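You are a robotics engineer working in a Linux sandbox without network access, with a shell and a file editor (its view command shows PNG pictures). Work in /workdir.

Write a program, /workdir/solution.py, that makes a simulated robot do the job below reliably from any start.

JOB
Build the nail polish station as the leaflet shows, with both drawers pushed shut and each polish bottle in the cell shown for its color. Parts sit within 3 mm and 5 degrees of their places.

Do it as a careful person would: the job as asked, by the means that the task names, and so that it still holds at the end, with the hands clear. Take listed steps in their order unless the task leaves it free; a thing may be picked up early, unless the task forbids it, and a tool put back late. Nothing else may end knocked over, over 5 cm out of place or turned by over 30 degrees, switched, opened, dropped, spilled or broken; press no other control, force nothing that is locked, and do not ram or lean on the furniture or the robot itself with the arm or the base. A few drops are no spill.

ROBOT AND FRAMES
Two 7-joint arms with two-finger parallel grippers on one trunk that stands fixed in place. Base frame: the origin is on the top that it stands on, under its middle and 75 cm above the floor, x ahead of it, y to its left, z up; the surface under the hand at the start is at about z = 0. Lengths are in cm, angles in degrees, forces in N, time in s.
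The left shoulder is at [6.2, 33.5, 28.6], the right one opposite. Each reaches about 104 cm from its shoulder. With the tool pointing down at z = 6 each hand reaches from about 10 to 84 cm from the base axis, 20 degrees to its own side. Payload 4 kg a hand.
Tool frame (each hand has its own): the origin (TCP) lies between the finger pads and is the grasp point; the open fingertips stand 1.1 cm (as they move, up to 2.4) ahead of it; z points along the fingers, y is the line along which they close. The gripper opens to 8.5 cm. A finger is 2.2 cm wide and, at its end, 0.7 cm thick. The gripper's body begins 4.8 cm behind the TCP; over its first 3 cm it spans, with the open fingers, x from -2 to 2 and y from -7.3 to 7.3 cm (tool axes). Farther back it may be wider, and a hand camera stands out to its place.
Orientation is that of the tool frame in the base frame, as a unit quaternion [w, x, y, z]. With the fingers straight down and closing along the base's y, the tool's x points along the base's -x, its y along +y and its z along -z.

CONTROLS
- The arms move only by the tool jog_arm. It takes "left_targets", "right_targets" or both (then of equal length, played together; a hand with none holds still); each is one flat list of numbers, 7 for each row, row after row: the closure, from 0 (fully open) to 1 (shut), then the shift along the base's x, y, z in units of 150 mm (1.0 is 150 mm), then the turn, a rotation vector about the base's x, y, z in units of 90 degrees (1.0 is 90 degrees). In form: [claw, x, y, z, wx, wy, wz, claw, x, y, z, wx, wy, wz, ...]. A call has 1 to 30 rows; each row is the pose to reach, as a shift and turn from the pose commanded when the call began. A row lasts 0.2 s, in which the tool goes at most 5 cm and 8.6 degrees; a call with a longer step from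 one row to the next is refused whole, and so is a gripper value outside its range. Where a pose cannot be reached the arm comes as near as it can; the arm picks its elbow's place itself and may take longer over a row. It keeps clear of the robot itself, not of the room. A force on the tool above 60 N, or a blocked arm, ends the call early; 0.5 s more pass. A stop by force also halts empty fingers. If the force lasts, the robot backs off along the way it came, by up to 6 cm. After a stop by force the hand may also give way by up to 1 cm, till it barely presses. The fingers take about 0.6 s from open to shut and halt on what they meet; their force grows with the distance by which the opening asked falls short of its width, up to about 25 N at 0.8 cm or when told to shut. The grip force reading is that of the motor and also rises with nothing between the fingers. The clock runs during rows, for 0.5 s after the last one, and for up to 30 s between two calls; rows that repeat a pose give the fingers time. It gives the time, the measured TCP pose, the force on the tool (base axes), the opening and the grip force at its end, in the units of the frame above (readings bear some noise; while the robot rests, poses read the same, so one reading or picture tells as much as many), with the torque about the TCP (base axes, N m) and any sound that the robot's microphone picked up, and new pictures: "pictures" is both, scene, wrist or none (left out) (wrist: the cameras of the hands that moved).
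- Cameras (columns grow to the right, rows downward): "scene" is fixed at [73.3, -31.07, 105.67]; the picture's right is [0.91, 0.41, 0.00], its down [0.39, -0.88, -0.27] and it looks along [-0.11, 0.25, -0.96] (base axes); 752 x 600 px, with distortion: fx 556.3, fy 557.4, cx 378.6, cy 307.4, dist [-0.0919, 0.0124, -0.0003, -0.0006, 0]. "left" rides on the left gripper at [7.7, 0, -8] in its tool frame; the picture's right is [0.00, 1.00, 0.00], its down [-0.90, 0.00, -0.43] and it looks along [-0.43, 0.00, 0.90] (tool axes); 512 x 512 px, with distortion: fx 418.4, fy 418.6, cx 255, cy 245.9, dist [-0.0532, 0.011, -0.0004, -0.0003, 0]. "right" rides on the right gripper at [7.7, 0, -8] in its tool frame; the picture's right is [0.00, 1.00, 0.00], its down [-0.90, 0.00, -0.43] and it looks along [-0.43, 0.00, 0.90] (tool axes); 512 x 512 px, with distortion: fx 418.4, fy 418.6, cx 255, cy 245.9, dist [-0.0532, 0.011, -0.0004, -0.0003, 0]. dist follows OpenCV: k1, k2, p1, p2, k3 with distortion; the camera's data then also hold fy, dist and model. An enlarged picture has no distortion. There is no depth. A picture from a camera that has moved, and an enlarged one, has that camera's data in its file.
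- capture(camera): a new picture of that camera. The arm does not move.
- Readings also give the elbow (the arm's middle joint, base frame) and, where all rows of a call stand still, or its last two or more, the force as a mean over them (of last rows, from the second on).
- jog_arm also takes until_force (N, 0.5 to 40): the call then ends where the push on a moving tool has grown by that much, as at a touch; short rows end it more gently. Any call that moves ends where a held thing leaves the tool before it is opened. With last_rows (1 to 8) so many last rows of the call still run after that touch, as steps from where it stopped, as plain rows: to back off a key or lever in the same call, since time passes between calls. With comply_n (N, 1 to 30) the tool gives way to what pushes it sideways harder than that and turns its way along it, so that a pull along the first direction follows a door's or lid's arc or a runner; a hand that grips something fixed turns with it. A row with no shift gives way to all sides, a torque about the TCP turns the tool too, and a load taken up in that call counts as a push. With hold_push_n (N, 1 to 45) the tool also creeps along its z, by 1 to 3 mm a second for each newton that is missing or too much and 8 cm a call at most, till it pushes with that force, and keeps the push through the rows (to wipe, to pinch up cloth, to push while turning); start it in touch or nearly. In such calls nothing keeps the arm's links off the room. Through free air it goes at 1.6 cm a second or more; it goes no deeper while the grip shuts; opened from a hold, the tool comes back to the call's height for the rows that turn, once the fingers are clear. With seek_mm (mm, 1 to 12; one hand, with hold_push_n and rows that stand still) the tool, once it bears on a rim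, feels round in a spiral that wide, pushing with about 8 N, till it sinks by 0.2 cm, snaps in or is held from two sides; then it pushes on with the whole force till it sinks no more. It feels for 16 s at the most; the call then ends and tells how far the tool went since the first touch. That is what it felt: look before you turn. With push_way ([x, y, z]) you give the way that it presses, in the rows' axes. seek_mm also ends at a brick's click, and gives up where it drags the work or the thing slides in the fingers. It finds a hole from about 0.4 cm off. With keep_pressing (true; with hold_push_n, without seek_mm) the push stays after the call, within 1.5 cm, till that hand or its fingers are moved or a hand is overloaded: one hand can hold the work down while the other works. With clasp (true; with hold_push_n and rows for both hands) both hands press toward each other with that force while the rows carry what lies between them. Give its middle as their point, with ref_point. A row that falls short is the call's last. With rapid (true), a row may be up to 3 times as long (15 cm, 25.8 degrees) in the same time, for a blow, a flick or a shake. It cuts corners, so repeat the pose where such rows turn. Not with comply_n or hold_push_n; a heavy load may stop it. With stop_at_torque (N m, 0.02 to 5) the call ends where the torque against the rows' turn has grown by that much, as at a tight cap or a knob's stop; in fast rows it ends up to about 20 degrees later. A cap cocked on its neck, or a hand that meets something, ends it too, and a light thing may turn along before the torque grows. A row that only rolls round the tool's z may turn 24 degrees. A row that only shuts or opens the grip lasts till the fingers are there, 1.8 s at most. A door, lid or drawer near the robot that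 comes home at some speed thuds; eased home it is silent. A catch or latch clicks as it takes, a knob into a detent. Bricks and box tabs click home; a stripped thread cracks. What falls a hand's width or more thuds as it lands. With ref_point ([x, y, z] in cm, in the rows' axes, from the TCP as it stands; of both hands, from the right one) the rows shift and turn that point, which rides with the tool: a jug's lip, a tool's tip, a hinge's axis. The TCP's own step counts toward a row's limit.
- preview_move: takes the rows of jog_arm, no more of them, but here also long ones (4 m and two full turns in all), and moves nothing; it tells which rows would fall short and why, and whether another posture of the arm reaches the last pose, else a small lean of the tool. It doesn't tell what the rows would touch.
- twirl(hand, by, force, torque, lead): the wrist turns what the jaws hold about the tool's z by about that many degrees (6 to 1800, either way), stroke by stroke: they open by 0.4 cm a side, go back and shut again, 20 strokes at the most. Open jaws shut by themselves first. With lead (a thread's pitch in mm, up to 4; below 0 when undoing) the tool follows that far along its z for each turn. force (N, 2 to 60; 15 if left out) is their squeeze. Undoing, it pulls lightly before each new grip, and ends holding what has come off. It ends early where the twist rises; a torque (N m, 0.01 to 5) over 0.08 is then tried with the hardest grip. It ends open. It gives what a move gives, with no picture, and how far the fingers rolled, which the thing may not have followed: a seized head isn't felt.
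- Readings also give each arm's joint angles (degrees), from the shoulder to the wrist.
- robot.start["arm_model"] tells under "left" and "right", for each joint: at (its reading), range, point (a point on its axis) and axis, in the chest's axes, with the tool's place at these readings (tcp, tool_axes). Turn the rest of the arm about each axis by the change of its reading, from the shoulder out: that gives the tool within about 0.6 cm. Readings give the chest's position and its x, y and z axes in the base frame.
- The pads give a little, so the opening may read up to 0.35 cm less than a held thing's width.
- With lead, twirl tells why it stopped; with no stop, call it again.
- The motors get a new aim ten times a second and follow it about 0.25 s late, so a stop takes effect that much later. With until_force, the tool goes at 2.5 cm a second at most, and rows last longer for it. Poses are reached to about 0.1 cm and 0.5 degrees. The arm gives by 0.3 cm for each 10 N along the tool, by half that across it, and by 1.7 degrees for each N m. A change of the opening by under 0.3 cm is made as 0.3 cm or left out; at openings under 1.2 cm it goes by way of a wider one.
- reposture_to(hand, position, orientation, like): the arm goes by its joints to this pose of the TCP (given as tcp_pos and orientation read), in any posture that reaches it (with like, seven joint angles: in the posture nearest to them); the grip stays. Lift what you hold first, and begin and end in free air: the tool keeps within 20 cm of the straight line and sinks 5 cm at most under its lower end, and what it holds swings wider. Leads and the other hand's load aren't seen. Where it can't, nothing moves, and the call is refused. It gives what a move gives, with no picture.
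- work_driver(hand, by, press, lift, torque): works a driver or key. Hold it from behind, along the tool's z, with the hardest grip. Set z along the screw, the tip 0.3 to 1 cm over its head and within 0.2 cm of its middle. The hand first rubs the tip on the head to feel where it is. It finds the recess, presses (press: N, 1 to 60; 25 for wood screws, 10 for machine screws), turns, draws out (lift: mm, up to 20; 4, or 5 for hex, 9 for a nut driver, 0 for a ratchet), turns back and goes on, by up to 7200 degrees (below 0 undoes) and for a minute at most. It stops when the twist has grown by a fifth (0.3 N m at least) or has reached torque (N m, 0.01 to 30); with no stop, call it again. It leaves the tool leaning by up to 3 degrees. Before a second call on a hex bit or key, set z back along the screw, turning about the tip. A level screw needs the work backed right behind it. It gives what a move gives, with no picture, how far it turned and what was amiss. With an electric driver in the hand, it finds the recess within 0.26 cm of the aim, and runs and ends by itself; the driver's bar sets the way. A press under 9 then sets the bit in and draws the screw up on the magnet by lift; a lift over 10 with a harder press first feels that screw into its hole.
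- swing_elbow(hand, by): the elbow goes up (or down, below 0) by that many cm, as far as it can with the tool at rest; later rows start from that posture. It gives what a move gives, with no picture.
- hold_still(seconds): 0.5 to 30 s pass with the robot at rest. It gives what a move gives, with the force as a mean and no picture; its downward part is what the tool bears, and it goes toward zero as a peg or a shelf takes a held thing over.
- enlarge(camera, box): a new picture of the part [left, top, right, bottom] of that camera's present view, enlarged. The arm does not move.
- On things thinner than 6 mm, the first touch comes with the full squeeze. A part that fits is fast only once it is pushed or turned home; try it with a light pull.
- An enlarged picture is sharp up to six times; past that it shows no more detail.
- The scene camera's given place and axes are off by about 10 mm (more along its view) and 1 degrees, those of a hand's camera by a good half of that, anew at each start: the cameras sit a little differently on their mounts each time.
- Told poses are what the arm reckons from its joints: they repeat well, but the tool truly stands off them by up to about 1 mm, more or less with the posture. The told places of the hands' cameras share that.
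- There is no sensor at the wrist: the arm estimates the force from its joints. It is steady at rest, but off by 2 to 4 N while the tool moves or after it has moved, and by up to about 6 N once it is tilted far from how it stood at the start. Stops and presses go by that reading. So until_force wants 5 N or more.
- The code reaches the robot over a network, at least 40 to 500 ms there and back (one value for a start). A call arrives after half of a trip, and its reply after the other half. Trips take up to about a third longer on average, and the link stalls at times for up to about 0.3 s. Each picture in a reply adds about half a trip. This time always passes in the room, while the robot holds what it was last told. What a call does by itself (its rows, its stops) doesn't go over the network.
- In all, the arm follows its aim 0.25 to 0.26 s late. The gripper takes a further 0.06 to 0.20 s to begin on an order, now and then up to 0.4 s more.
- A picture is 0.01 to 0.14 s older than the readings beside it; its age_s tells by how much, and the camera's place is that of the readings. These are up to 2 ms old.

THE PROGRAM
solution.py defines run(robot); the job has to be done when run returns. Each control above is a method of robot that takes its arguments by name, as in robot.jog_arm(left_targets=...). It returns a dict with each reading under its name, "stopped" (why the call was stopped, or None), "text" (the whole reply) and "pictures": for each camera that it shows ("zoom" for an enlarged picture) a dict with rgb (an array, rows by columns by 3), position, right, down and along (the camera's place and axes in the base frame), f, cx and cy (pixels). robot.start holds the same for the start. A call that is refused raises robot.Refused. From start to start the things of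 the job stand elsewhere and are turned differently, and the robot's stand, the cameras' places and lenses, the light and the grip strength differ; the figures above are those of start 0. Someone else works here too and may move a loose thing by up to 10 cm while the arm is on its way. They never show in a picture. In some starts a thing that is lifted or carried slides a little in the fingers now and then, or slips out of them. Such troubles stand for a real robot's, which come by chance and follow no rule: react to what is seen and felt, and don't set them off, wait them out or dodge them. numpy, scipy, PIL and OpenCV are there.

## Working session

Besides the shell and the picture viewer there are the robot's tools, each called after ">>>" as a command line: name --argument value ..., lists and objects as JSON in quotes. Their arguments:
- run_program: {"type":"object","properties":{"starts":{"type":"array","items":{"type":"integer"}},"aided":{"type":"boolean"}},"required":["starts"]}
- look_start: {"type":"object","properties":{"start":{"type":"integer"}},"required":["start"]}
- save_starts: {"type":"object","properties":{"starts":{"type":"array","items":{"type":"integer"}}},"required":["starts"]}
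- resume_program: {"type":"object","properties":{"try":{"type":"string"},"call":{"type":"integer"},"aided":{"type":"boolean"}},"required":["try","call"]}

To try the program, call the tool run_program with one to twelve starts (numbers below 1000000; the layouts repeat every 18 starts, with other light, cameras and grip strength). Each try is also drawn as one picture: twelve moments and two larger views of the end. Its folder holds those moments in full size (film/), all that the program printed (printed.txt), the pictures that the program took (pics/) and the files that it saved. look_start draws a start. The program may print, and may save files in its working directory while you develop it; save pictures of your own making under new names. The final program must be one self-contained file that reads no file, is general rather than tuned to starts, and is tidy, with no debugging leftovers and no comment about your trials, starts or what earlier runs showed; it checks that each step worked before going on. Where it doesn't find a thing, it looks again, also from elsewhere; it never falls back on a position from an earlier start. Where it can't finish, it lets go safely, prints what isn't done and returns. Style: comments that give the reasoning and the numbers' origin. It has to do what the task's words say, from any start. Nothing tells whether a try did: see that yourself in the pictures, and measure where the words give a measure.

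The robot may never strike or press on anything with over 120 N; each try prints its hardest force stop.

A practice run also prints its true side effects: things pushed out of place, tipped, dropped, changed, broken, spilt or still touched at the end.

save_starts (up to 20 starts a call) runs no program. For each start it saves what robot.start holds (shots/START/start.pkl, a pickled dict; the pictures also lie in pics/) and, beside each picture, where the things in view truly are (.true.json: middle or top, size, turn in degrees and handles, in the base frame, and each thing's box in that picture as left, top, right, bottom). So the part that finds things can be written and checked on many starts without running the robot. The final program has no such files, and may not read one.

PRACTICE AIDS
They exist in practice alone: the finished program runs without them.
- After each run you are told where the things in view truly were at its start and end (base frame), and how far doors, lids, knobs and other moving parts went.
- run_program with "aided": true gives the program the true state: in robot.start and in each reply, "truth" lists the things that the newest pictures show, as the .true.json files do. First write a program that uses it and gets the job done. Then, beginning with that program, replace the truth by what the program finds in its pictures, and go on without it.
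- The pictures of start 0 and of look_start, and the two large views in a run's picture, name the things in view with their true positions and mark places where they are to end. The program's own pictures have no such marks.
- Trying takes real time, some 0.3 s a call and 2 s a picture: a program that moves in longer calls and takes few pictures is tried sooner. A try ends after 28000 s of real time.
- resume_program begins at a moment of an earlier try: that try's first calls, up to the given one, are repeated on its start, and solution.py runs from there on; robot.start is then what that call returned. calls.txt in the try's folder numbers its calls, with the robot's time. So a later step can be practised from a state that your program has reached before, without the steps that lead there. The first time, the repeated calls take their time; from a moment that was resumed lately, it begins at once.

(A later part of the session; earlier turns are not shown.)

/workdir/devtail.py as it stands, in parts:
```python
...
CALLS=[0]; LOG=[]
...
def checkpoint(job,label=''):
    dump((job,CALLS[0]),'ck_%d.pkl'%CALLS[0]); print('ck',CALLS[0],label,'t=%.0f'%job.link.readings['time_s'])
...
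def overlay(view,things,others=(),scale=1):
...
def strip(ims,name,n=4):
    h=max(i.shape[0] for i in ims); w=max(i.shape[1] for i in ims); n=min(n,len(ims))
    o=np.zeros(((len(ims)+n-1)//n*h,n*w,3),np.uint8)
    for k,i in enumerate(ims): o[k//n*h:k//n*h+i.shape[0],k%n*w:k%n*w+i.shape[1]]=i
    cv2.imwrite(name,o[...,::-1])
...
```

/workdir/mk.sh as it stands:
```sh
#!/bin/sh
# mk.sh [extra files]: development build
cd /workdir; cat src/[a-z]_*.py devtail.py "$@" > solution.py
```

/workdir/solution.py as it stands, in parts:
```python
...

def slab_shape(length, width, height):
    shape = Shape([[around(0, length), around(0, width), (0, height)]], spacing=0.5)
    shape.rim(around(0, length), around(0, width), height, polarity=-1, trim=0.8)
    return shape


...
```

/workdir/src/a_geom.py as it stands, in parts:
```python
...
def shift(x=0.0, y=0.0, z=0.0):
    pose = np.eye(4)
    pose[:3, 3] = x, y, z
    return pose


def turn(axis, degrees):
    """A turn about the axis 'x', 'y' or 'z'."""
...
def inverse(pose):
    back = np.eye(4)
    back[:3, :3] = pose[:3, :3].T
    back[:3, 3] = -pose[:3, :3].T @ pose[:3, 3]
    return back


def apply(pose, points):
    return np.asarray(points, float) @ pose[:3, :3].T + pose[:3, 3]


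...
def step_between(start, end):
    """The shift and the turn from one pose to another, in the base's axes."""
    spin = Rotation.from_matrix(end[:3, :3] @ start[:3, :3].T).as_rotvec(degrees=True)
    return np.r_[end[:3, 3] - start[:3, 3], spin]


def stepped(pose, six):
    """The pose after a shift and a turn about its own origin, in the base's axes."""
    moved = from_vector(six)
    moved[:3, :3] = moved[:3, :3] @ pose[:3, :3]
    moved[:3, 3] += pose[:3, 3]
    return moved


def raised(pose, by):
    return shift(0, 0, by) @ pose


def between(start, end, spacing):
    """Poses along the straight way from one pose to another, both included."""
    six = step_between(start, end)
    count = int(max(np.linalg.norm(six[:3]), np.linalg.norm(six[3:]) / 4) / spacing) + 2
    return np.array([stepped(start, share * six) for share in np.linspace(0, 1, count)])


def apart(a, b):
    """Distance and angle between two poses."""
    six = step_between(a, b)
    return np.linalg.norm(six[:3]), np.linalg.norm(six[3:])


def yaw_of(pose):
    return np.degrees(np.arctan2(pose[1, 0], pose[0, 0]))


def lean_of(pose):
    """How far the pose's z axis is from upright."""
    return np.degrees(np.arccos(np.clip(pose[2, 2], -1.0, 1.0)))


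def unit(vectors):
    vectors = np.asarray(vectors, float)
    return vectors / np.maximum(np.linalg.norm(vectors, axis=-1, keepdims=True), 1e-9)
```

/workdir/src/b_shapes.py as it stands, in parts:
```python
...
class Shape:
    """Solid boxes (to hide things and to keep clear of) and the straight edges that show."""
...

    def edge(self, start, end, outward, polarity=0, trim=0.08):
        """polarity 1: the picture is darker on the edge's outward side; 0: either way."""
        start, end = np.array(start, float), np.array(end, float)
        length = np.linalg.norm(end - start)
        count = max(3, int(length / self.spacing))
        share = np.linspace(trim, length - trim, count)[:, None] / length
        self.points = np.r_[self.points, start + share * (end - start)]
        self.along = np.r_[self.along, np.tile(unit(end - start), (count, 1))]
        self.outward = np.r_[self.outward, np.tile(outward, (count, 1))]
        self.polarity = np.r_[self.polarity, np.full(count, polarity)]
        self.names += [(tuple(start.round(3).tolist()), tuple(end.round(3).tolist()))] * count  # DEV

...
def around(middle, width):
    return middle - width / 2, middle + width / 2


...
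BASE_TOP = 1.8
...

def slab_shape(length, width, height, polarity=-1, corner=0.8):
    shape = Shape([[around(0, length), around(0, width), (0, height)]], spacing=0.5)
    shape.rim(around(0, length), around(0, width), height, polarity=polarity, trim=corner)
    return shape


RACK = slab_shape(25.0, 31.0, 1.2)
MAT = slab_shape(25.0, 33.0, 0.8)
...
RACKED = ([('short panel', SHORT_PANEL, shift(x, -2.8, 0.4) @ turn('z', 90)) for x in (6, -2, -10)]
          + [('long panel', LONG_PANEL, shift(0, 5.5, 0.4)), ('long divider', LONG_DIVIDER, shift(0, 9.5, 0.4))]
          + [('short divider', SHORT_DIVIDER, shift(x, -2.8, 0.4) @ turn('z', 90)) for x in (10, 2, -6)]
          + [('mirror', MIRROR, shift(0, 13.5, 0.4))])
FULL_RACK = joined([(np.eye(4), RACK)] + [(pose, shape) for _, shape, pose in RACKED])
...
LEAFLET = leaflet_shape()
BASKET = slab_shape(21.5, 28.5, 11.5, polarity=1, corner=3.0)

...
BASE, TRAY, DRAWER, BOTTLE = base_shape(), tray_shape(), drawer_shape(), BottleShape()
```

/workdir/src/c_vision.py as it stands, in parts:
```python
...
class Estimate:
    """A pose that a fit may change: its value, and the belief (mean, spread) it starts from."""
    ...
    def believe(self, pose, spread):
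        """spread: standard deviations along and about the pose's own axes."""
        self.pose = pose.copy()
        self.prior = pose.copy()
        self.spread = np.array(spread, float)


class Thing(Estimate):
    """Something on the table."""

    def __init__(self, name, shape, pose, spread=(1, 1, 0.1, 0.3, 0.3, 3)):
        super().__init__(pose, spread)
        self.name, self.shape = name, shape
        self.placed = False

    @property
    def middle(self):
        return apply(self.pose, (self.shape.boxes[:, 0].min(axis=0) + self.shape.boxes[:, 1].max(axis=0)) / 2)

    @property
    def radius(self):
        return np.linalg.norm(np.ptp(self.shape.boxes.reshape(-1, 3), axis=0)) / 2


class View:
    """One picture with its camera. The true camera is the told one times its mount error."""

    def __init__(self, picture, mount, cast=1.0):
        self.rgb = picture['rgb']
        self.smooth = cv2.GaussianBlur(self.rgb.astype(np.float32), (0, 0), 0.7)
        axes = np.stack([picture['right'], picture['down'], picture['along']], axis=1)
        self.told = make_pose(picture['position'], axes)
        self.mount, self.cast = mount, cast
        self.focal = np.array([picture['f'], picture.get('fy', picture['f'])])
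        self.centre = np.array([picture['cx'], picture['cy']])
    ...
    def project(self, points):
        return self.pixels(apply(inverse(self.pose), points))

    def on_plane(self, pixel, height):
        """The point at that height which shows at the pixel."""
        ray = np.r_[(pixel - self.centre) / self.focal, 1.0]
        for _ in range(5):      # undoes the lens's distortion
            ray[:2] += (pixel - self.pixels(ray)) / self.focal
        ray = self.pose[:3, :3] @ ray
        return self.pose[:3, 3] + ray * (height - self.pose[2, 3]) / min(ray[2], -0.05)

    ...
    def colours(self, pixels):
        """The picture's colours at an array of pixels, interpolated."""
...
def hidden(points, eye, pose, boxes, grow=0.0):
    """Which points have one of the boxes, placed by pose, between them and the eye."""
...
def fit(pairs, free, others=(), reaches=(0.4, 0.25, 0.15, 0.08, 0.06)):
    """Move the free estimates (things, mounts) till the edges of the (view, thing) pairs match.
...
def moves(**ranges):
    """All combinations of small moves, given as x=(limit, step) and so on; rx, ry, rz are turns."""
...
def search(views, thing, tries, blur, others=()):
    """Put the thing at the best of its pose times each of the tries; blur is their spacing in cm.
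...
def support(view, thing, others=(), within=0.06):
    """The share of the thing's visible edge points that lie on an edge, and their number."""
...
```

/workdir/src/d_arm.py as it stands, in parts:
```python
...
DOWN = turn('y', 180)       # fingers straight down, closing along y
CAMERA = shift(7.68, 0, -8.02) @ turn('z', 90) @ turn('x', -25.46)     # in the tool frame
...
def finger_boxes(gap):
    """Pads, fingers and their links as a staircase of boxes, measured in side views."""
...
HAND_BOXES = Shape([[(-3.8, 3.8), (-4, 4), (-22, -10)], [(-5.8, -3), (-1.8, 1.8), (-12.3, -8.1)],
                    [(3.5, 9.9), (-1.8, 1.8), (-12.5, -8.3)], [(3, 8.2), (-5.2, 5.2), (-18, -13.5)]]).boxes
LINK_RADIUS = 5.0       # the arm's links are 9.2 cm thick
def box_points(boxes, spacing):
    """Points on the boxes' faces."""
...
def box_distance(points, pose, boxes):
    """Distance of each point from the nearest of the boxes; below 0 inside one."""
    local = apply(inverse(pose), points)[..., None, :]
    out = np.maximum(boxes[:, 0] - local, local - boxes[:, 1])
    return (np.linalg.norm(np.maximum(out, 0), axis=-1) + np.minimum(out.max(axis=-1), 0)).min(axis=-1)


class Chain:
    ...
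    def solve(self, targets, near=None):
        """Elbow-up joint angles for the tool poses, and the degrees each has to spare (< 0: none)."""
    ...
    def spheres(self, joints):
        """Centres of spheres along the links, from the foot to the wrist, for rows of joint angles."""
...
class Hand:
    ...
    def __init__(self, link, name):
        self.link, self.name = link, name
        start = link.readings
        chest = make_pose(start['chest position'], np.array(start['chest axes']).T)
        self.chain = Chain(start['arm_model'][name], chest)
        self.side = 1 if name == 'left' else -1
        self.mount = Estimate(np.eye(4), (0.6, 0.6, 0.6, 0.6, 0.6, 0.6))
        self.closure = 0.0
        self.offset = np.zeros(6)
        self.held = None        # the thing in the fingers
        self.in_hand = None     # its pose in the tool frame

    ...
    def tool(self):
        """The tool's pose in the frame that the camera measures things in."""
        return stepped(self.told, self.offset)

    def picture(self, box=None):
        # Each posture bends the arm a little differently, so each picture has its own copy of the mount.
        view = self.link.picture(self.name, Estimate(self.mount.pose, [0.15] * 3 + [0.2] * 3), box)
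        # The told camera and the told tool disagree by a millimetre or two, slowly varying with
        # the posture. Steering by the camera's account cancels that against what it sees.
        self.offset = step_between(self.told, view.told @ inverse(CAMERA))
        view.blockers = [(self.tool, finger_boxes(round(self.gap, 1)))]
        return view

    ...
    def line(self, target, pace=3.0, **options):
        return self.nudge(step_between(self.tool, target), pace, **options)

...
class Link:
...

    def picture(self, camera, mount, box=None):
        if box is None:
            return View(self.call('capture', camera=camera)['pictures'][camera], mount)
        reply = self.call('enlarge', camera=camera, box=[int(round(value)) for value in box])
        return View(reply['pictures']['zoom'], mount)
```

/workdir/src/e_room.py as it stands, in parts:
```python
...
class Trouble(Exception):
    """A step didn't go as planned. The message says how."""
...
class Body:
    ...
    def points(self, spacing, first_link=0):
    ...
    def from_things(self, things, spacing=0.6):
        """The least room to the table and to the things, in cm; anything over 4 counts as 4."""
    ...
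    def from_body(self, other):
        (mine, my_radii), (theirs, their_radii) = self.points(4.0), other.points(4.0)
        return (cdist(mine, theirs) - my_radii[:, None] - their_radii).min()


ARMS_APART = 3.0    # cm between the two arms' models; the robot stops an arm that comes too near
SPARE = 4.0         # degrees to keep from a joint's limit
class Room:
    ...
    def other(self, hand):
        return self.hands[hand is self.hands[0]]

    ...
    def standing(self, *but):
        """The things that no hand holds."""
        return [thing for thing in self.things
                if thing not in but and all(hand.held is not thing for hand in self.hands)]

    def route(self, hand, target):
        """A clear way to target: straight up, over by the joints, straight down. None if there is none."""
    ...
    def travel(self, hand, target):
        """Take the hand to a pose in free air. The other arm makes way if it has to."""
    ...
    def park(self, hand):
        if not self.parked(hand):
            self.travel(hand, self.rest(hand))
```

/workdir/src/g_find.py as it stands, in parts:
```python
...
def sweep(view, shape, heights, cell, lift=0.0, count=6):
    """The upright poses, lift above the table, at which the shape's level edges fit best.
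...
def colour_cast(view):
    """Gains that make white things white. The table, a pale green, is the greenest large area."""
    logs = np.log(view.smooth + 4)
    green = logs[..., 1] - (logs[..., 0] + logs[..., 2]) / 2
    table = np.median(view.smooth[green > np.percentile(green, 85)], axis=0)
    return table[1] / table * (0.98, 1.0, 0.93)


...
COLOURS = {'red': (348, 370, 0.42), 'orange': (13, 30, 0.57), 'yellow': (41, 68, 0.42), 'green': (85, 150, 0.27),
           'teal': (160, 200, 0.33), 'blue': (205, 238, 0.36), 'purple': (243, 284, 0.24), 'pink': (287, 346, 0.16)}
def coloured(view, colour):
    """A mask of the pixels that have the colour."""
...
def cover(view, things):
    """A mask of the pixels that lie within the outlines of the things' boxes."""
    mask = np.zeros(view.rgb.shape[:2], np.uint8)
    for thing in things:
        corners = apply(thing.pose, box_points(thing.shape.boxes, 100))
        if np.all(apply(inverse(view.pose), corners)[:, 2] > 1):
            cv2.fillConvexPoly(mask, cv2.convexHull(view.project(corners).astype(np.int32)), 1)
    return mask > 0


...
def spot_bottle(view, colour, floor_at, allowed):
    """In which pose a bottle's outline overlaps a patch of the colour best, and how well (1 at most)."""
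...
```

View /workdir/v/a.png

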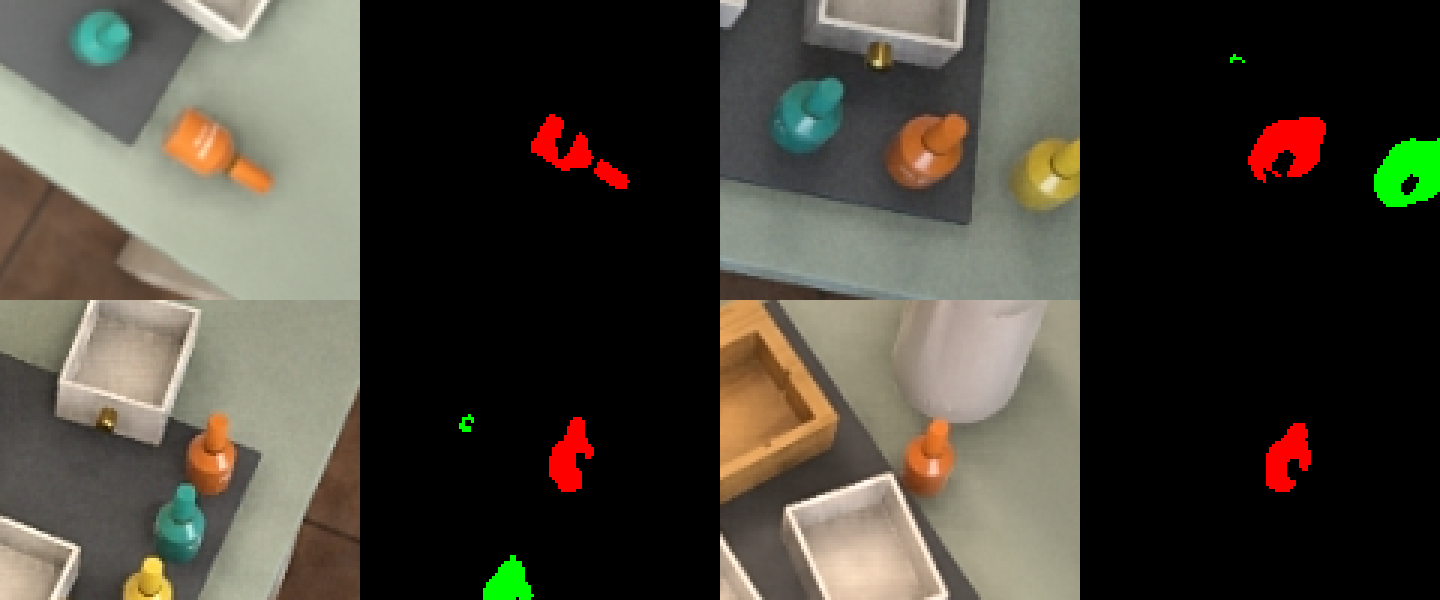

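```bash
cd /workdir; python - <<'EOF'
p='src/a_geom.py'; s=open(p).read()
s=s.replace('''def between(start''','''def backed(tool, by):
    """The tool's pose drawn back along its fingers."""
    return tool @ shift(0, 0, -by)


def levelled(pose, height):
    return shift(*pose[:2, 3], height) @ turn('z', yaw_of(pose))


def between(start''')
open(p,'w').write(s)
p='src/d_arm.py'; s=open(p).read()
s=s.replace('''[0.15] * 3 + [0.2] * 3), box)''','''[0.15] * 3 + [0.2] * 3), self.cast, box)''')
s=s.replace("        self.closure = 0.0\n","        self.cast = np.ones(3)\n        self.closure = 0.0\n")
s=s.replace("def picture(self, camera, mount, box=None):","def picture(self, camera, mount, cast, box=None):").replace("[camera], mount)","[camera], mount, cast)").replace("['zoom'], mount)","['zoom'], mount, cast)")
s=s.replace('''        view.blockers = [(self.tool, finger_boxes(round(self.gap, 1)))]
''','')
open(p,'w').write(s)
p='src/b_shapes.py'; s=open(p).read()
s=s.replace('''    def edge(self, start''','''    @property
    def size(self):
        return np.ptp(self.boxes.reshape(-1, 3), axis=0)

    def edge(self, start''')
s=s.replace("BASKET = slab_shape(21.5, 28.5, 11.5, polarity=1, corner=3.0)","BASKET = Shape([[around(0, 28), around(0, 35), (0, 12)]])     # with 3 cm to spare all round")
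s=s.replace("def slab_shape(length, width, height, polarity=-1, corner=0.8):","def slab_shape(length, width, height):").replace("polarity=polarity, trim=corner)","polarity=-1, trim=0.8)")
open(p,'w').write(s)
p='src/c_vision.py'; s=open(p).read()
s=s.replace("np.linalg.norm(np.ptp(self.shape.boxes.reshape(-1, 3), axis=0)) / 2","np.linalg.norm(self.shape.size) / 2")
s=s.replace("        self.placed = False\n","        self.seat = None    # its pose on the base, once it is a part of the station\n")
s=s.replace('''

class View:''','''
    @property
    def corners(self):
        return apply(self.pose, list(itertools.product(*zip(self.shape.boxes[:, 0].min(axis=0),
                                                            self.shape.boxes[:, 1].max(axis=0)))))


class View:''')
open(p,'w').write(s)
p='src/g_find.py'; s=open(p).read()
s=s.replace('''        corners = apply(thing.pose, box_points(thing.shape.boxes, 100))
''','''        corners = apply(thing.pose, box_points(thing.shape.boxes, 100))
''')
open(p,'w').write(s)
EOF
cat > src/f_look.py <<'EOF'
# --------------------------------------------------------------------------
# Aiming the cameras.
# --------------------------------------------------------------------------

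def camera_on(point, azimuth, elevation, distance, roll=0):
    """The tool pose whose camera looks down at point, heading along azimuth."""
    camera = (turn('z', azimuth) @ turn('y', elevation - 90) @ turn('z', roll)
              @ turn('y', 25.46) @ DOWN @ CAMERA)
    # The point is to show a little above the picture's middle, clear of the fingers.
    camera[:3, 3] = point - distance * camera[:3, :3] @ unit((0, -0.1, 1))
    return camera @ inverse(CAMERA)


def frame_on(view, points):
    """The square of a view's pixels that holds the points, for an enlarged picture."""
    pixels = np.clip(view.project(points), 0, view.size)
    low, high = pixels.min(axis=0), pixels.max(axis=0)
    side = np.clip(1.15 * (high - low).max() + 16, view.size.min() / 5, view.size.min())
    corner = np.clip((low + high - side) / 2, 0, view.size - side)
    return [*corner, *(corner + side)]


class Looker(Room):
    """A room with cameras: the scene camera (hand None), and one on each hand."""

    def __init__(self, robot):
        super().__init__(robot)
        self.scene_mount = Estimate(np.eye(4), (1, 1, 2, 1, 1, 1))
        self.scene_cast = np.ones(3)

    def picture(self, hand=None, box=None):
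        """A picture that knows where the robot itself is in the way."""
        if hand:
            view = hand.picture(box)
        else:
            mount = Estimate(self.scene_mount.pose, (0.3, 0.3, 0.3, 0.15, 0.15, 0.3))
            view = self.link.picture('scene', mount, self.scene_cast, box)
        for arm in self.hands:
            view.blockers.append((arm.tool, finger_boxes(round(arm.gap, 1))))
            if arm is not hand:
                links = arm.chain.spheres(arm.joints)[0]
                view.blockers += [(arm.tool, HAND_BOXES),
                                  (np.eye(4), np.stack([links - LINK_RADIUS, links + LINK_RADIUS], axis=1))]
        return view

    def close_up(self, hand, points):
        """A plain picture and, where that gains anything, one enlarged on the points."""
        plain = self.picture(hand)
        box = frame_on(plain, points)
        if box[2] - box[0] > 0.7 * plain.size.min():
            return [plain]
        large = self.picture(hand, box)
        large.mount = plain.mount
        return [plain, large]

    def viewpoints(self, hand, points, elevations, distances, busy=(), merit=None, ignore=()):
        """Tool poses from which the hand's camera sees the points, the best first.

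        busy are postures that the other arm will take meanwhile; the last of them blocks the view.
        merit rates a camera's place beyond what it sees of the points.
        """
        centre = (points.min(axis=0) + points.max(axis=0)) / 2
        poses = [camera_on(centre, azimuth, elevation, distance, roll) for azimuth in range(0, 360, 20)
                 for elevation in elevations for distance in distances for roll in (0, 90, 180, 270)]
        ray = apply(inverse(hand.tool @ CAMERA), centre)
        if ray[2] < max(distances) + 5 and np.all(np.abs(ray[:2] / ray[2] + (0, 0.1)) < 0.2):
            poses.append(hand.tool)     # it may do to stay
        joints, spare = hand.chain.solve(poses)
        screens = [(thing.pose, thing.shape.boxes) for thing in self.standing(*ignore)
                   if np.linalg.norm(thing.middle - centre) < thing.radius + max(distances)]
        screens += [(body.tools[-1], np.r_[finger_boxes(body.gap), HAND_BOXES]) for body in busy[-1:]]
        scores, seen = np.full(len(poses), -np.inf), {}
        for i in np.flatnonzero(spare > SPARE):
            eye = (poses[i] @ CAMERA)[:3, 3]
            place = tuple(np.round(eye / 4))
            if place not in seen:
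                seen[place] = 1 - np.any([hidden(points, eye, *screen) for screen in screens], axis=0).mean()
            way = np.abs(joints[i] - hand.joints).max()
            scores[i] = (seen[place] + (merit(eye) if merit else 0) + min(spare[i], 20) / 200
                         - way / 1000 + 0.1 * (way < 3))
        for i in np.argsort(-scores)[:np.isfinite(scores).sum()]:
            body = self.body(hand, joints[i], poses[i])
            if (all(body.from_body(other) > ARMS_APART for other in busy)
                    and body.from_things(self.standing(), 1.5) > 3):
                yield poses[i]

    def go_and_see(self, hand, viewpoints):
        """Take the hand to the first of the viewpoints that it has a way to. False if there is none."""
        for pose in itertools.islice(viewpoints, 6):
            if apart(hand.tool, pose)[0] < 0.5:
                return True
            if self.route(hand, pose):
                self.travel(hand, pose)
                return True
        return False


EOF
cat > src/h_survey.py <<'EOF'
# --------------------------------------------------------------------------
# What is where on the table.
# --------------------------------------------------------------------------

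FLAT = (1, 1, 0.1, 0.3, 0.3, 3)     # spreads of a pose that is roughly known and lies flat
LOOSE = (1, 1, 0.6, 4, 4, 4)        # of one that may also lean on the edge of the mat


class Surveyor(Looker):
    """Finds the things, and finds them again when they have moved."""

    def survey(self):
        """Find everything, and how each camera really sits."""
        for hand in self.hands:     # nothing on the table is known yet: go over all of it
            hand.line(raised(hand.tool, max(40 - hand.tool[2, 3], 0)))
        self.clear_view()
        view = self.picture()
        self.scene_cast = view.cast = colour_cast(view)
        self.leaflet = self.add('leaflet', LEAFLET, sweep(view, LEAFLET, range(1, 26, 4), 1.0)[0])
        self.fit_leaflet(view)
        self.base = self.add('base', BASE)
        self.locate(self.base)
        for hand in self.hands:
            self.calibrate(hand)
            self.park(hand)

        # The base, now well known, places the scene camera; rack and mat give its tilt and scale.
        view = self.picture()
        self.find_rack(view)
        seen = Thing('base', BASE, self.base.pose)
        search([view], seen, moves(x=(4, 0.25), y=(4, 0.25), rz=(3, 1.5)), 0.25)
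        correction = self.base.pose @ inverse(seen.pose)
        self.scene_mount.pose = inverse(view.told) @ correction @ view.pose
        views = [view] + [self.close_up(None, thing.corners)[-1] for thing in (self.base, self.full_rack)]
        for each in views:
            each.mount = self.scene_mount
        for thing in (self.full_rack, self.mat, self.leaflet):
            thing.believe(correction @ thing.pose, (2, 2, 0.05, 0.1, 0.1, 3))
        fit([(each, thing) for each in views for thing in (self.base, self.full_rack, self.mat)],
            [self.scene_mount, self.full_rack, self.mat], reaches=(1, 0.6, 0.4, 0.25, 0.15, 0.1))
        self.fit_leaflet(view)
        self.rack = self.add('rack', RACK, self.full_rack.pose)
        self.racked = {self.add(name, shape, self.rack.pose @ pose): pose for name, shape, pose in RACKED}
        self.plates = list(self.racked)
        self.find_basket(view)
        self.tray = self.add('tray', TRAY)
        self.drawers = [self.add('drawer', DRAWER) for _ in range(2)]
        self.bottles = {colour: self.add(f'{colour} bottle', BOTTLE) for colour in COLOURS}
        for thing in self.loose():
            self.find_in(view, None, thing) or self.locate(thing)

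    def add(self, name, shape, pose=NOWHERE):
        self.things.append(Thing(name, shape, pose))
        return self.things[-1]

    def loose(self):
        return [thing for thing in self.standing() if thing.shape in (TRAY, DRAWER, BOTTLE) and thing.seat is None]

    def floor_at(self, x, y):
        """The height of what a thing at that place stands on."""
        heights = [thing.shape.size[2] for thing in self.things if thing.shape in (RACK, MAT, BASE)
                   and box_distance((x, y, 0.5), thing.pose, thing.shape.boxes) < 0]
        return max(heights, default=0.0)

    def clear_view(self):
        for hand in self.hands:
            self.park(hand)

    def calibrate(self, hand):
        """Find how the camera sits on its mount, from views of the base from four sides."""
        base = self.base
        for _ in range(3):
            centre, views, places = apply(base.pose, (0, 0, BASE_TOP)), [], []
            heading = np.degrees(np.arctan2(*(centre - hand.chain.shoulder)[1::-1]))
            for side in (60, 140, 220, 300):
                poses = (camera_on(centre, heading + side + aside, 65, distance)
                         for distance in (28, 34) for aside in (0, 20, -20))
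                if self.go_and_see(hand, poses):
                    views.append(self.picture(hand))
                    views[-1].mount = hand.mount
                    seen = Thing('base', BASE, base.pose)
                    search(views[-1:], seen, moves(x=(4, 0.25), y=(4, 0.25), rz=(4, 2)), 0.4)
                    places.append(step_between(base.pose, seen.pose))
            if len(views) > 2:
                # The mount's error points another way in each view, so it drops out of the mean.
                base.believe(levelled(stepped(base.pose, np.mean(places, axis=0)), 0), FLAT)
                hand.mount.believe(np.eye(4), hand.mount.spread)
                fit([(view, base) for view in views], [base, hand.mount],
                    reaches=(1.5, 1, 0.6, 0.4, 0.25, 0.15, 0.08, 0.06))
                if min(support(view, base)[0] for view in views) > 0.75:
                    hand.cast = np.median([colour_cast(view) for view in views], axis=0)
                    return
            self.locate(base)
        raise Trouble(f'the {hand.name} camera gets no clear view of the base')

    def fit_leaflet(self, view):
        self.leaflet.believe(levelled(self.leaflet.pose, 0), (2, 2, 0.2, 2, 0.3, 3))
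        fit([(view, self.leaflet)], [self.leaflet], reaches=(1.5, 1, 0.6, 0.4))

    def find_rack(self, view):
        """Rack and mat are dark slabs of about one size. The rack is the one with the flat parts."""
        slabs, racks = sweep(view, MAT, [0.8], 0.7, 0.2, count=4), []
        for pose in slabs:
            racks.append(Thing('rack', FULL_RACK, levelled(pose, 0), FLAT))
            search([view], racks[-1], moves(x=(1.5, 0.25), y=(2, 0.25), rz=(3, 1)), 0.25)
            fit([(view, racks[-1])], racks[-1:])
        self.full_rack = max(racks, key=lambda rack: support(view, rack)[0])
        mats = [pose for pose in slabs if apart(pose, self.full_rack.pose)[0] > 20]
        if support(view, self.full_rack)[0] < 0.55 or not mats:
            raise Trouble('the rack with the flat parts and the mat are not to be seen')
        self.mat = self.add('mat', MAT, levelled(mats[0], 0))
        fit([(view, self.mat)], [self.mat], reaches=(1, 0.6, 0.4))

    def find_basket(self, view):
        """The basket is white like much else, but the towel in it is the one large orange patch."""
        _, _, sizes, centres = cv2.connectedComponentsWithStats(np.uint8(coloured(view, 'orange')))
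        if len(sizes) > 1 and sizes[1:, cv2.CC_STAT_AREA].max() > 1200:     # about 40 square cm
            x, y, _ = view.on_plane(centres[1 + sizes[1:, cv2.CC_STAT_AREA].argmax()], 5.0)
            self.add('basket', BASKET, shift(x, y) @ turn('z', yaw_of(self.rack.pose)))

    def locate(self, thing):
        """Find a thing wherever it is: by the scene camera, else by the hands' from all over the table."""
        self.clear_view()
        last, thing.pose = thing.middle, NOWHERE
        if self.find_in(self.picture(), None, thing):
            return
        spots = [np.array((x, y, 0.0)) for x in (25, 50, 75) for y in (-45, -15, 15, 45)]
        for spot in sorted(spots, key=lambda spot: np.linalg.norm(spot - last)):
            hand = self.hands[int(spot[1] < 0)]
            if self.go_and_see(hand, self.viewpoints(hand, spot[None], (60, 80), (45,))):
                if self.find_in(self.picture(hand), hand, thing):
                    return
            self.park(hand)
        raise Trouble(f'the {thing.name} is nowhere to be seen')

    def find_in(self, view, hand, thing):
        """Look for the thing all over a view that the camera still has. Returns whether it is there."""
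        if thing.shape is BOTTLE:
            found = self.find_bottle(view, thing)
            if found:
                found = self.find_bottle(self.close_up(hand, box_about(thing.middle, 6))[-1], thing)
        else:
            found, top = False, thing.shape.size[2]
            for pose in sweep(view, thing.shape, [top], 0.3, 0.0 if thing.shape is BASE else 0.5):
                thing.pose = pose
                # One like it, or anything else that is known to be there, rules the place out.
                if all(box_distance(apply(pose, (0, 0, top / 2)), other.pose, other.shape.boxes) > 0
                       and apart(pose, other.pose)[0] > 5 for other in self.standing(thing)
                       if other.shape not in (MAT, RACK, BOTTLE)):
                    views = self.close_up(hand, box_about(thing.middle, thing.radius))[-1:]
                    if found := self.settle(views, thing, 1.0):
                        break
            if found and thing.shape is DRAWER:
                self.face_knob(views[-1], thing)
        if not found:
            thing.pose = NOWHERE
        return found

    def find_bottle(self, view, bottle, within=None):
        """Find a bottle by its colour, if asked only near where it was. Returns whether it is there."""
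        allowed = ~cover(view, [thing for thing in self.things if thing.shape in (LEAFLET, BASKET)])
        if within:
            allowed &= cover(view, [Thing('', Shape([[around(0, 2 * within)] * 3]), shift(*bottle.middle))])
        overlap, pose = spot_bottle(view, bottle.name.split()[0], self.floor_at, allowed)
        if overlap < 0.35 or np.linalg.norm(pose[:2, 3] - (40, 0)) > 75:
            return False
        upright = lean_of(pose) < 45
        bottle.believe(pose, (0.5, 0.5, 0.2, 1, 1, 0.1) if upright else (0.2, 0.5, 0.5, 10, 2, 0.1))
        fit([(view, bottle)], [bottle], self.standing(), (0.5, 0.3, 0.2, 0.12, 0.08))
        return True

    def settle(self, views, thing, within):
        """Fit a thing that rests within some cm of where it is thought. Returns whether it does."""
        others, before = self.standing(), thing.pose
        search(views, thing, moves(x=(within, 0.15), y=(within, 0.15), rz=(4, 2)), 0.2, others)
        if thing.shape is BASE:
            thing.believe(levelled(thing.pose, 0), FLAT)
        else:
            thing.believe(thing.pose, LOOSE)
        fit([(view, thing) for view in views], [thing], others, (0.4, 0.4, 0.25, 0.15, 0.08, 0.06))
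        share, count = support(views[-1], thing, others, 0.1)
        TRACE('settle', thing, views, share, count)  # DEV
        if share > 0.6 and count > 30:
            return True
        thing.pose = before
        return False

    @staticmethod
    def face_knob(view, drawer):
        """A drawer's rim is the same both ways round; its brass knob tells the front."""
        def brass(pose):
            red, green, blue = (view.colours(view.project(apply(pose, box_about((0, -5.9, 2.0), 0.4, 5))))
                                * view.cast + 10).T
            # Greener than bamboo, which may stand right beside it.
            return np.mean((green > 1.35 * blue) & (red > green) & (red < 1.35 * green))
        TRACE('knob', drawer, [view], brass(drawer.pose), brass(drawer.pose @ turn('z', 180)))  # DEV
        drawer.pose = max(drawer.pose, drawer.pose @ turn('z', 180), key=brass)


EOF
python - <<'EOF'
p='/workdir/src/a_geom.py'; s=open(p).read()
s=s.replace('''def unit(vectors):''','''def box_about(middle, half, count=2):
    """The corners of a cube, or a finer grid of points in it."""
    return np.add(middle, list(itertools.product(np.linspace(-half, half, count), repeat=3)))


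NOWHERE = shift(0, 0, -1000)    # the pose of a thing that hasn't been found


def TRACE(*a): pass  # DEV
def unit(vectors):''')
open(p,'w').write(s)
EOF
cat >> devtail.py <<'EOF'
NT=[0]; QUIET=set()
def TRACE(tag,thing,views,*vals,things=None):
    NT[0]+=1; os.makedirs('tr',exist_ok=True)
    with open('trace.txt','a') as f: print(NT[0],'c%d'%CALLS[0],tag,thing.name if thing else '',*[np.round(v,2) if not isinstance(v,(str,type(None))) else v for v in vals],file=f)
    if views and JOB: strip([overlay(v,things or [thing],JOB[0].things) for v in views],'tr/%03d_%s.jpg'%(NT[0],tag),3)
JOB=[]
def against_truth(job,tr):
    names={'station base':[job.base],'bamboo tray':[job.tray],'small drawer':job.drawers,'polish bottle':list(job.bottles.values()),'long panel':job.plates[3:4]}
    out=[]
    for t in tr:
        if t['name'] in names:
            m=min(names[t['name']],key=lambda x:np.linalg.norm(x.middle-t['centre']))
            d=m.middle-t['centre']; e='%s %.1f'%(m.name[:3],np.linalg.norm(d))
            if t['name']!='polish bottle': e+='/%.0f'%((yaw_of(m.pose)-t['yaw']+180)%360-180)
            if abs(lean_of(m.pose)-t['tilt'])>2.5: e+=' tilt %.0f/%.0f'%(lean_of(m.pose),t['tilt'])
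            out.append(e)
    return ', '.join(out)
EOF
cat > exp.py <<'EOF'
def run(robot):
    t0=time.time(); job=Surveyor(robot); JOB.append(job); job.survey()
    print(against_truth(job,robot.start['truth']),round(time.time()-t0),round(time.process_time()))
    checkpoint(job,'surveyed'); v=job.picture(); strip([overlay(v,job.things,job.things,1.5)],'o.png')
EOF
./mk.sh exp.py
```

```text
(no output)
```

>>> run_program --starts '[0,13,4]' --aided true

```text
start 0: the program ran to its end; ended at 135 s after 68 calls; force stops 0; side effects: none; picture: runs/010_start0/film.png
truly, at the start (base frame, cm): station base middle [51.5, -2.4, 0.9], turned -82.0 degrees; short panel middle [51.8, -43.0, 3.1], turned 90.0 degrees; short panel middle [51.8, -35.0, 3.1], turned 90.0 degrees; short panel middle [51.8, -27.0, 3.1], turned 90.0 degrees; long panel middle [43.5, -33.0, 3.1], turned 90.0 degrees; bamboo tray middle [38.2, 23.0, 2.8], turned 90.0 degrees; small drawer middle [51.7, 17.0, 2.7], turned 90.0 degrees; small drawer middle [53.0, 36.7, 2.6], turned 6.0 degrees; long divider middle [39.5, -33.0, 1.9], turned 90.0 degrees; short divider middle [51.8, -39.0, 1.9], turned 90.0 degrees; short divider middle [51.8, -31.0, 1.9], turned 90.0 degrees; short divider middle [51.8, -23.0, 1.9], turned 90.0 degrees; polish bottle middle [61.1, -27.3, 4.8], turned -125.0 degrees; polish bottle middle [61.5, 32.0, 4.4], turned 90.0 degrees; polish bottle middle [61.5, 20.0, 4.4], turned 90.0 degrees; polish bottle middle [52.8, -49.7, 3.6], turned -80.0 degrees
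truly, at the end (base frame, cm): station base middle [51.5, -2.4, 0.9], turned -82.0 degrees; short panel middle [51.8, -43.0, 3.1], turned 90.0 degrees; short panel middle [51.8, -35.0, 3.1], turned 90.0 degrees; short panel middle [51.8, -27.0, 3.1], turned 90.0 degrees; long panel middle [43.5, -33.0, 3.1], turned 90.0 degrees; bamboo tray middle [38.2, 23.0, 2.8], turned 90.0 degrees; small drawer middle [51.7, 17.0, 2.7], turned 90.0 degrees; small drawer middle [53.0, 36.7, 2.6], turned 6.0 degrees; long divider middle [39.5, -33.0, 1.9], turned 90.0 degrees; short divider middle [51.8, -39.0, 1.9], turned 90.0 degrees; short divider middle [51.8, -31.0, 1.9], turned 90.0 degrees; short divider middle [51.8, -23.0, 1.9], turned 90.0 degrees; polish bottle middle [61.1, -27.3, 4.8], turned -125.0 degrees; polish bottle middle [61.5, 32.0, 4.4], turned 90.0 degrees; polish bottle middle [61.5, 20.0, 4.4], turned 90.0 degrees; polish bottle middle [52.8, -49.7, 3.6], turned -80.0 degrees
bas 0.1/1, lon 0.1/0, tra 0.1/0, dra 0.1/0, dra 0.5/-1 tilt 1/7, red 0.1, ora 0.1, yel 0.1, gre 0.2 144 29
ck 67 surveyed t=113

start 13: the program ran to its end; ended at 147 s after 78 calls; force stops 0; side effects: none; picture: runs/010_start13/film.png
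truly, at the start (base frame, cm): station base middle [46.0, -5.4, 0.9], turned -24.0 degrees; short panel middle [51.8, -43.0, 3.1], turned 90.0 degrees; short panel middle [51.8, -35.0, 3.1], turned 90.0 degrees; short panel middle [51.8, -27.0, 3.1], turned 90.0 degrees; long panel middle [43.5, -33.0, 3.1], turned 90.0 degrees; bamboo tray middle [32.0, 29.3, 2.8], turned -177.0 degrees; small drawer middle [51.7, 17.0, 2.7], turned 90.0 degrees; small drawer middle [49.3, 33.5, 2.7], turned -91.0 degrees; long divider middle [39.5, -33.0, 1.9], turned 90.0 degrees; short divider middle [51.8, -39.0, 1.9], turned 90.0 degrees; short divider middle [51.8, -31.0, 1.9], turned 90.0 degrees; short divider middle [51.8, -23.0, 1.9], turned 90.0 degrees; polish bottle middle [61.2, -30.0, 4.8], turned 90.0 degrees; polish bottle middle [61.9, 40.6, 1.7], turned 1.0 degrees; polish bottle middle [63.1, 17.4, 4.4], turned 147.0 degrees; polish bottle middle [51.3, -52.5, 1.7], turned -1.0 degrees
truly, at the end (base frame, cm): station base middle [46.0, -5.4, 0.9], turned -24.0 degrees; short panel middle [51.8, -43.0, 3.1], turned 90.0 degrees; short panel middle [51.8, -35.0, 3.1], turned 90.0 degrees; short panel middle [51.8, -27.0, 3.1], turned 90.0 degrees; long panel middle [43.5, -33.0, 3.1], turned 90.0 degrees; bamboo tray middle [32.0, 29.3, 2.8], turned -177.0 degrees; small drawer middle [51.7, 17.0, 2.7], turned 90.0 degrees; small drawer middle [49.3, 33.5, 2.7], turned -91.0 degrees; long divider middle [39.5, -33.0, 1.9], turned 90.0 degrees; short divider middle [51.8, -39.0, 1.9], turned 90.0 degrees; short divider middle [51.8, -31.0, 1.9], turned 90.0 degrees; short divider middle [51.8, -23.0, 1.9], turned 90.0 degrees; polish bottle middle [61.2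, -30.0, 4.8], turned 90.0 degrees; polish bottle middle [61.9, 40.6, 1.7], turned 1.0 degrees; polish bottle middle [63.1, 17.4, 4.4], turned 147.0 degrees; polish bottle middle [51.3, -52.5, 1.7], turned -1.0 degrees
bas 0.1/-1, lon 0.2/-0, tra 0.2/-0, dra 0.4/-0, dra 0.4/-1, red 0.2, ora 0.2, yel 0.1, gre 0.4 167 35
ck 77 surveyed t=122

start 4: the program ran to its end; ended at 131 s after 64 calls; force stops 0; side effects: none; picture: runs/010_start4/film.png
truly, at the start (base frame, cm): station base middle [48.8, -5.1, 0.9], turned 25.0 degrees; short panel middle [81.2, -29.1, 3.1], turned 135.0 degrees; short panel middle [75.5, -23.5, 3.1], turned 135.0 degrees; short panel middle [69.9, -17.8, 3.1], turned 135.0 degrees; long panel middle [68.2, -27.9, 3.1], turned 135.0 degrees; bamboo tray middle [14.7, 7.8, 2.8], turned -47.0 degrees; small drawer middle [35.3, 11.8, 2.7], turned -101.0 degrees; small drawer middle [24.4, 27.9, 2.5], turned -142.0 degrees; long divider middle [65.4, -30.8, 1.9], turned 135.0 degrees; short divider middle [78.3, -26.3, 1.9], turned 135.0 degrees; short divider middle [72.7, -20.6, 1.9], turned 135.0 degrees; short divider middle [67.0, -15.0, 1.9], turned 135.0 degrees; polish bottle middle [76.7, -9.8, 4.8], turned -130.0 degrees; polish bottle middle [32.2, 32.6, 4.4], turned -41.0 degrees; polish bottle middle [45.4, 23.9, 4.4], turned -152.0 degrees; polish bottle middle [83.7, -34.2, 3.6], turned 99.0 degrees
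truly, at the end (base frame, cm): station base middle [48.8, -5.1, 0.9], turned 25.0 degrees; short panel middle [81.2, -29.1, 3.1], turned 135.0 degrees; short panel middle [75.5, -23.5, 3.1], turned 135.0 degrees; short panel middle [69.9, -17.8, 3.1], turned 135.0 degrees; long panel middle [68.2, -27.9, 3.1], turned 135.0 degrees; bamboo tray middle [14.7, 7.8, 2.8], turned -47.0 degrees; small drawer middle [35.3, 11.8, 2.7], turned -101.0 degrees; small drawer middle [24.4, 27.9, 2.5], turned -142.0 degrees; long divider middle [65.4, -30.8, 1.9], turned 135.0 degrees; short divider middle [78.3, -26.3, 1.9], turned 135.0 degrees; short divider middle [72.7, -20.6, 1.9], turned 135.0 degrees; short divider middle [67.0, -15.0, 1.9], turned 135.0 degrees; polish bottle middle [76.7, -9.8, 4.8], turned -130.0 degrees; polish bottle middle [32.2, 32.6, 4.4], turned -41.0 degrees; polish bottle middle [45.4, 23.9, 4.4], turned -152.0 degrees; polish bottle middle [83.7, -34.2, 3.6], turned 99.0 degrees
bas 0.1/0, lon 0.1/-0, tra 0.2/0, dra 0.1/-0, dra 0.2/-0, red 0.1, ora 1.0, yel 0.1, gre 0.1 144 29
ck 63 surveyed t=111
```

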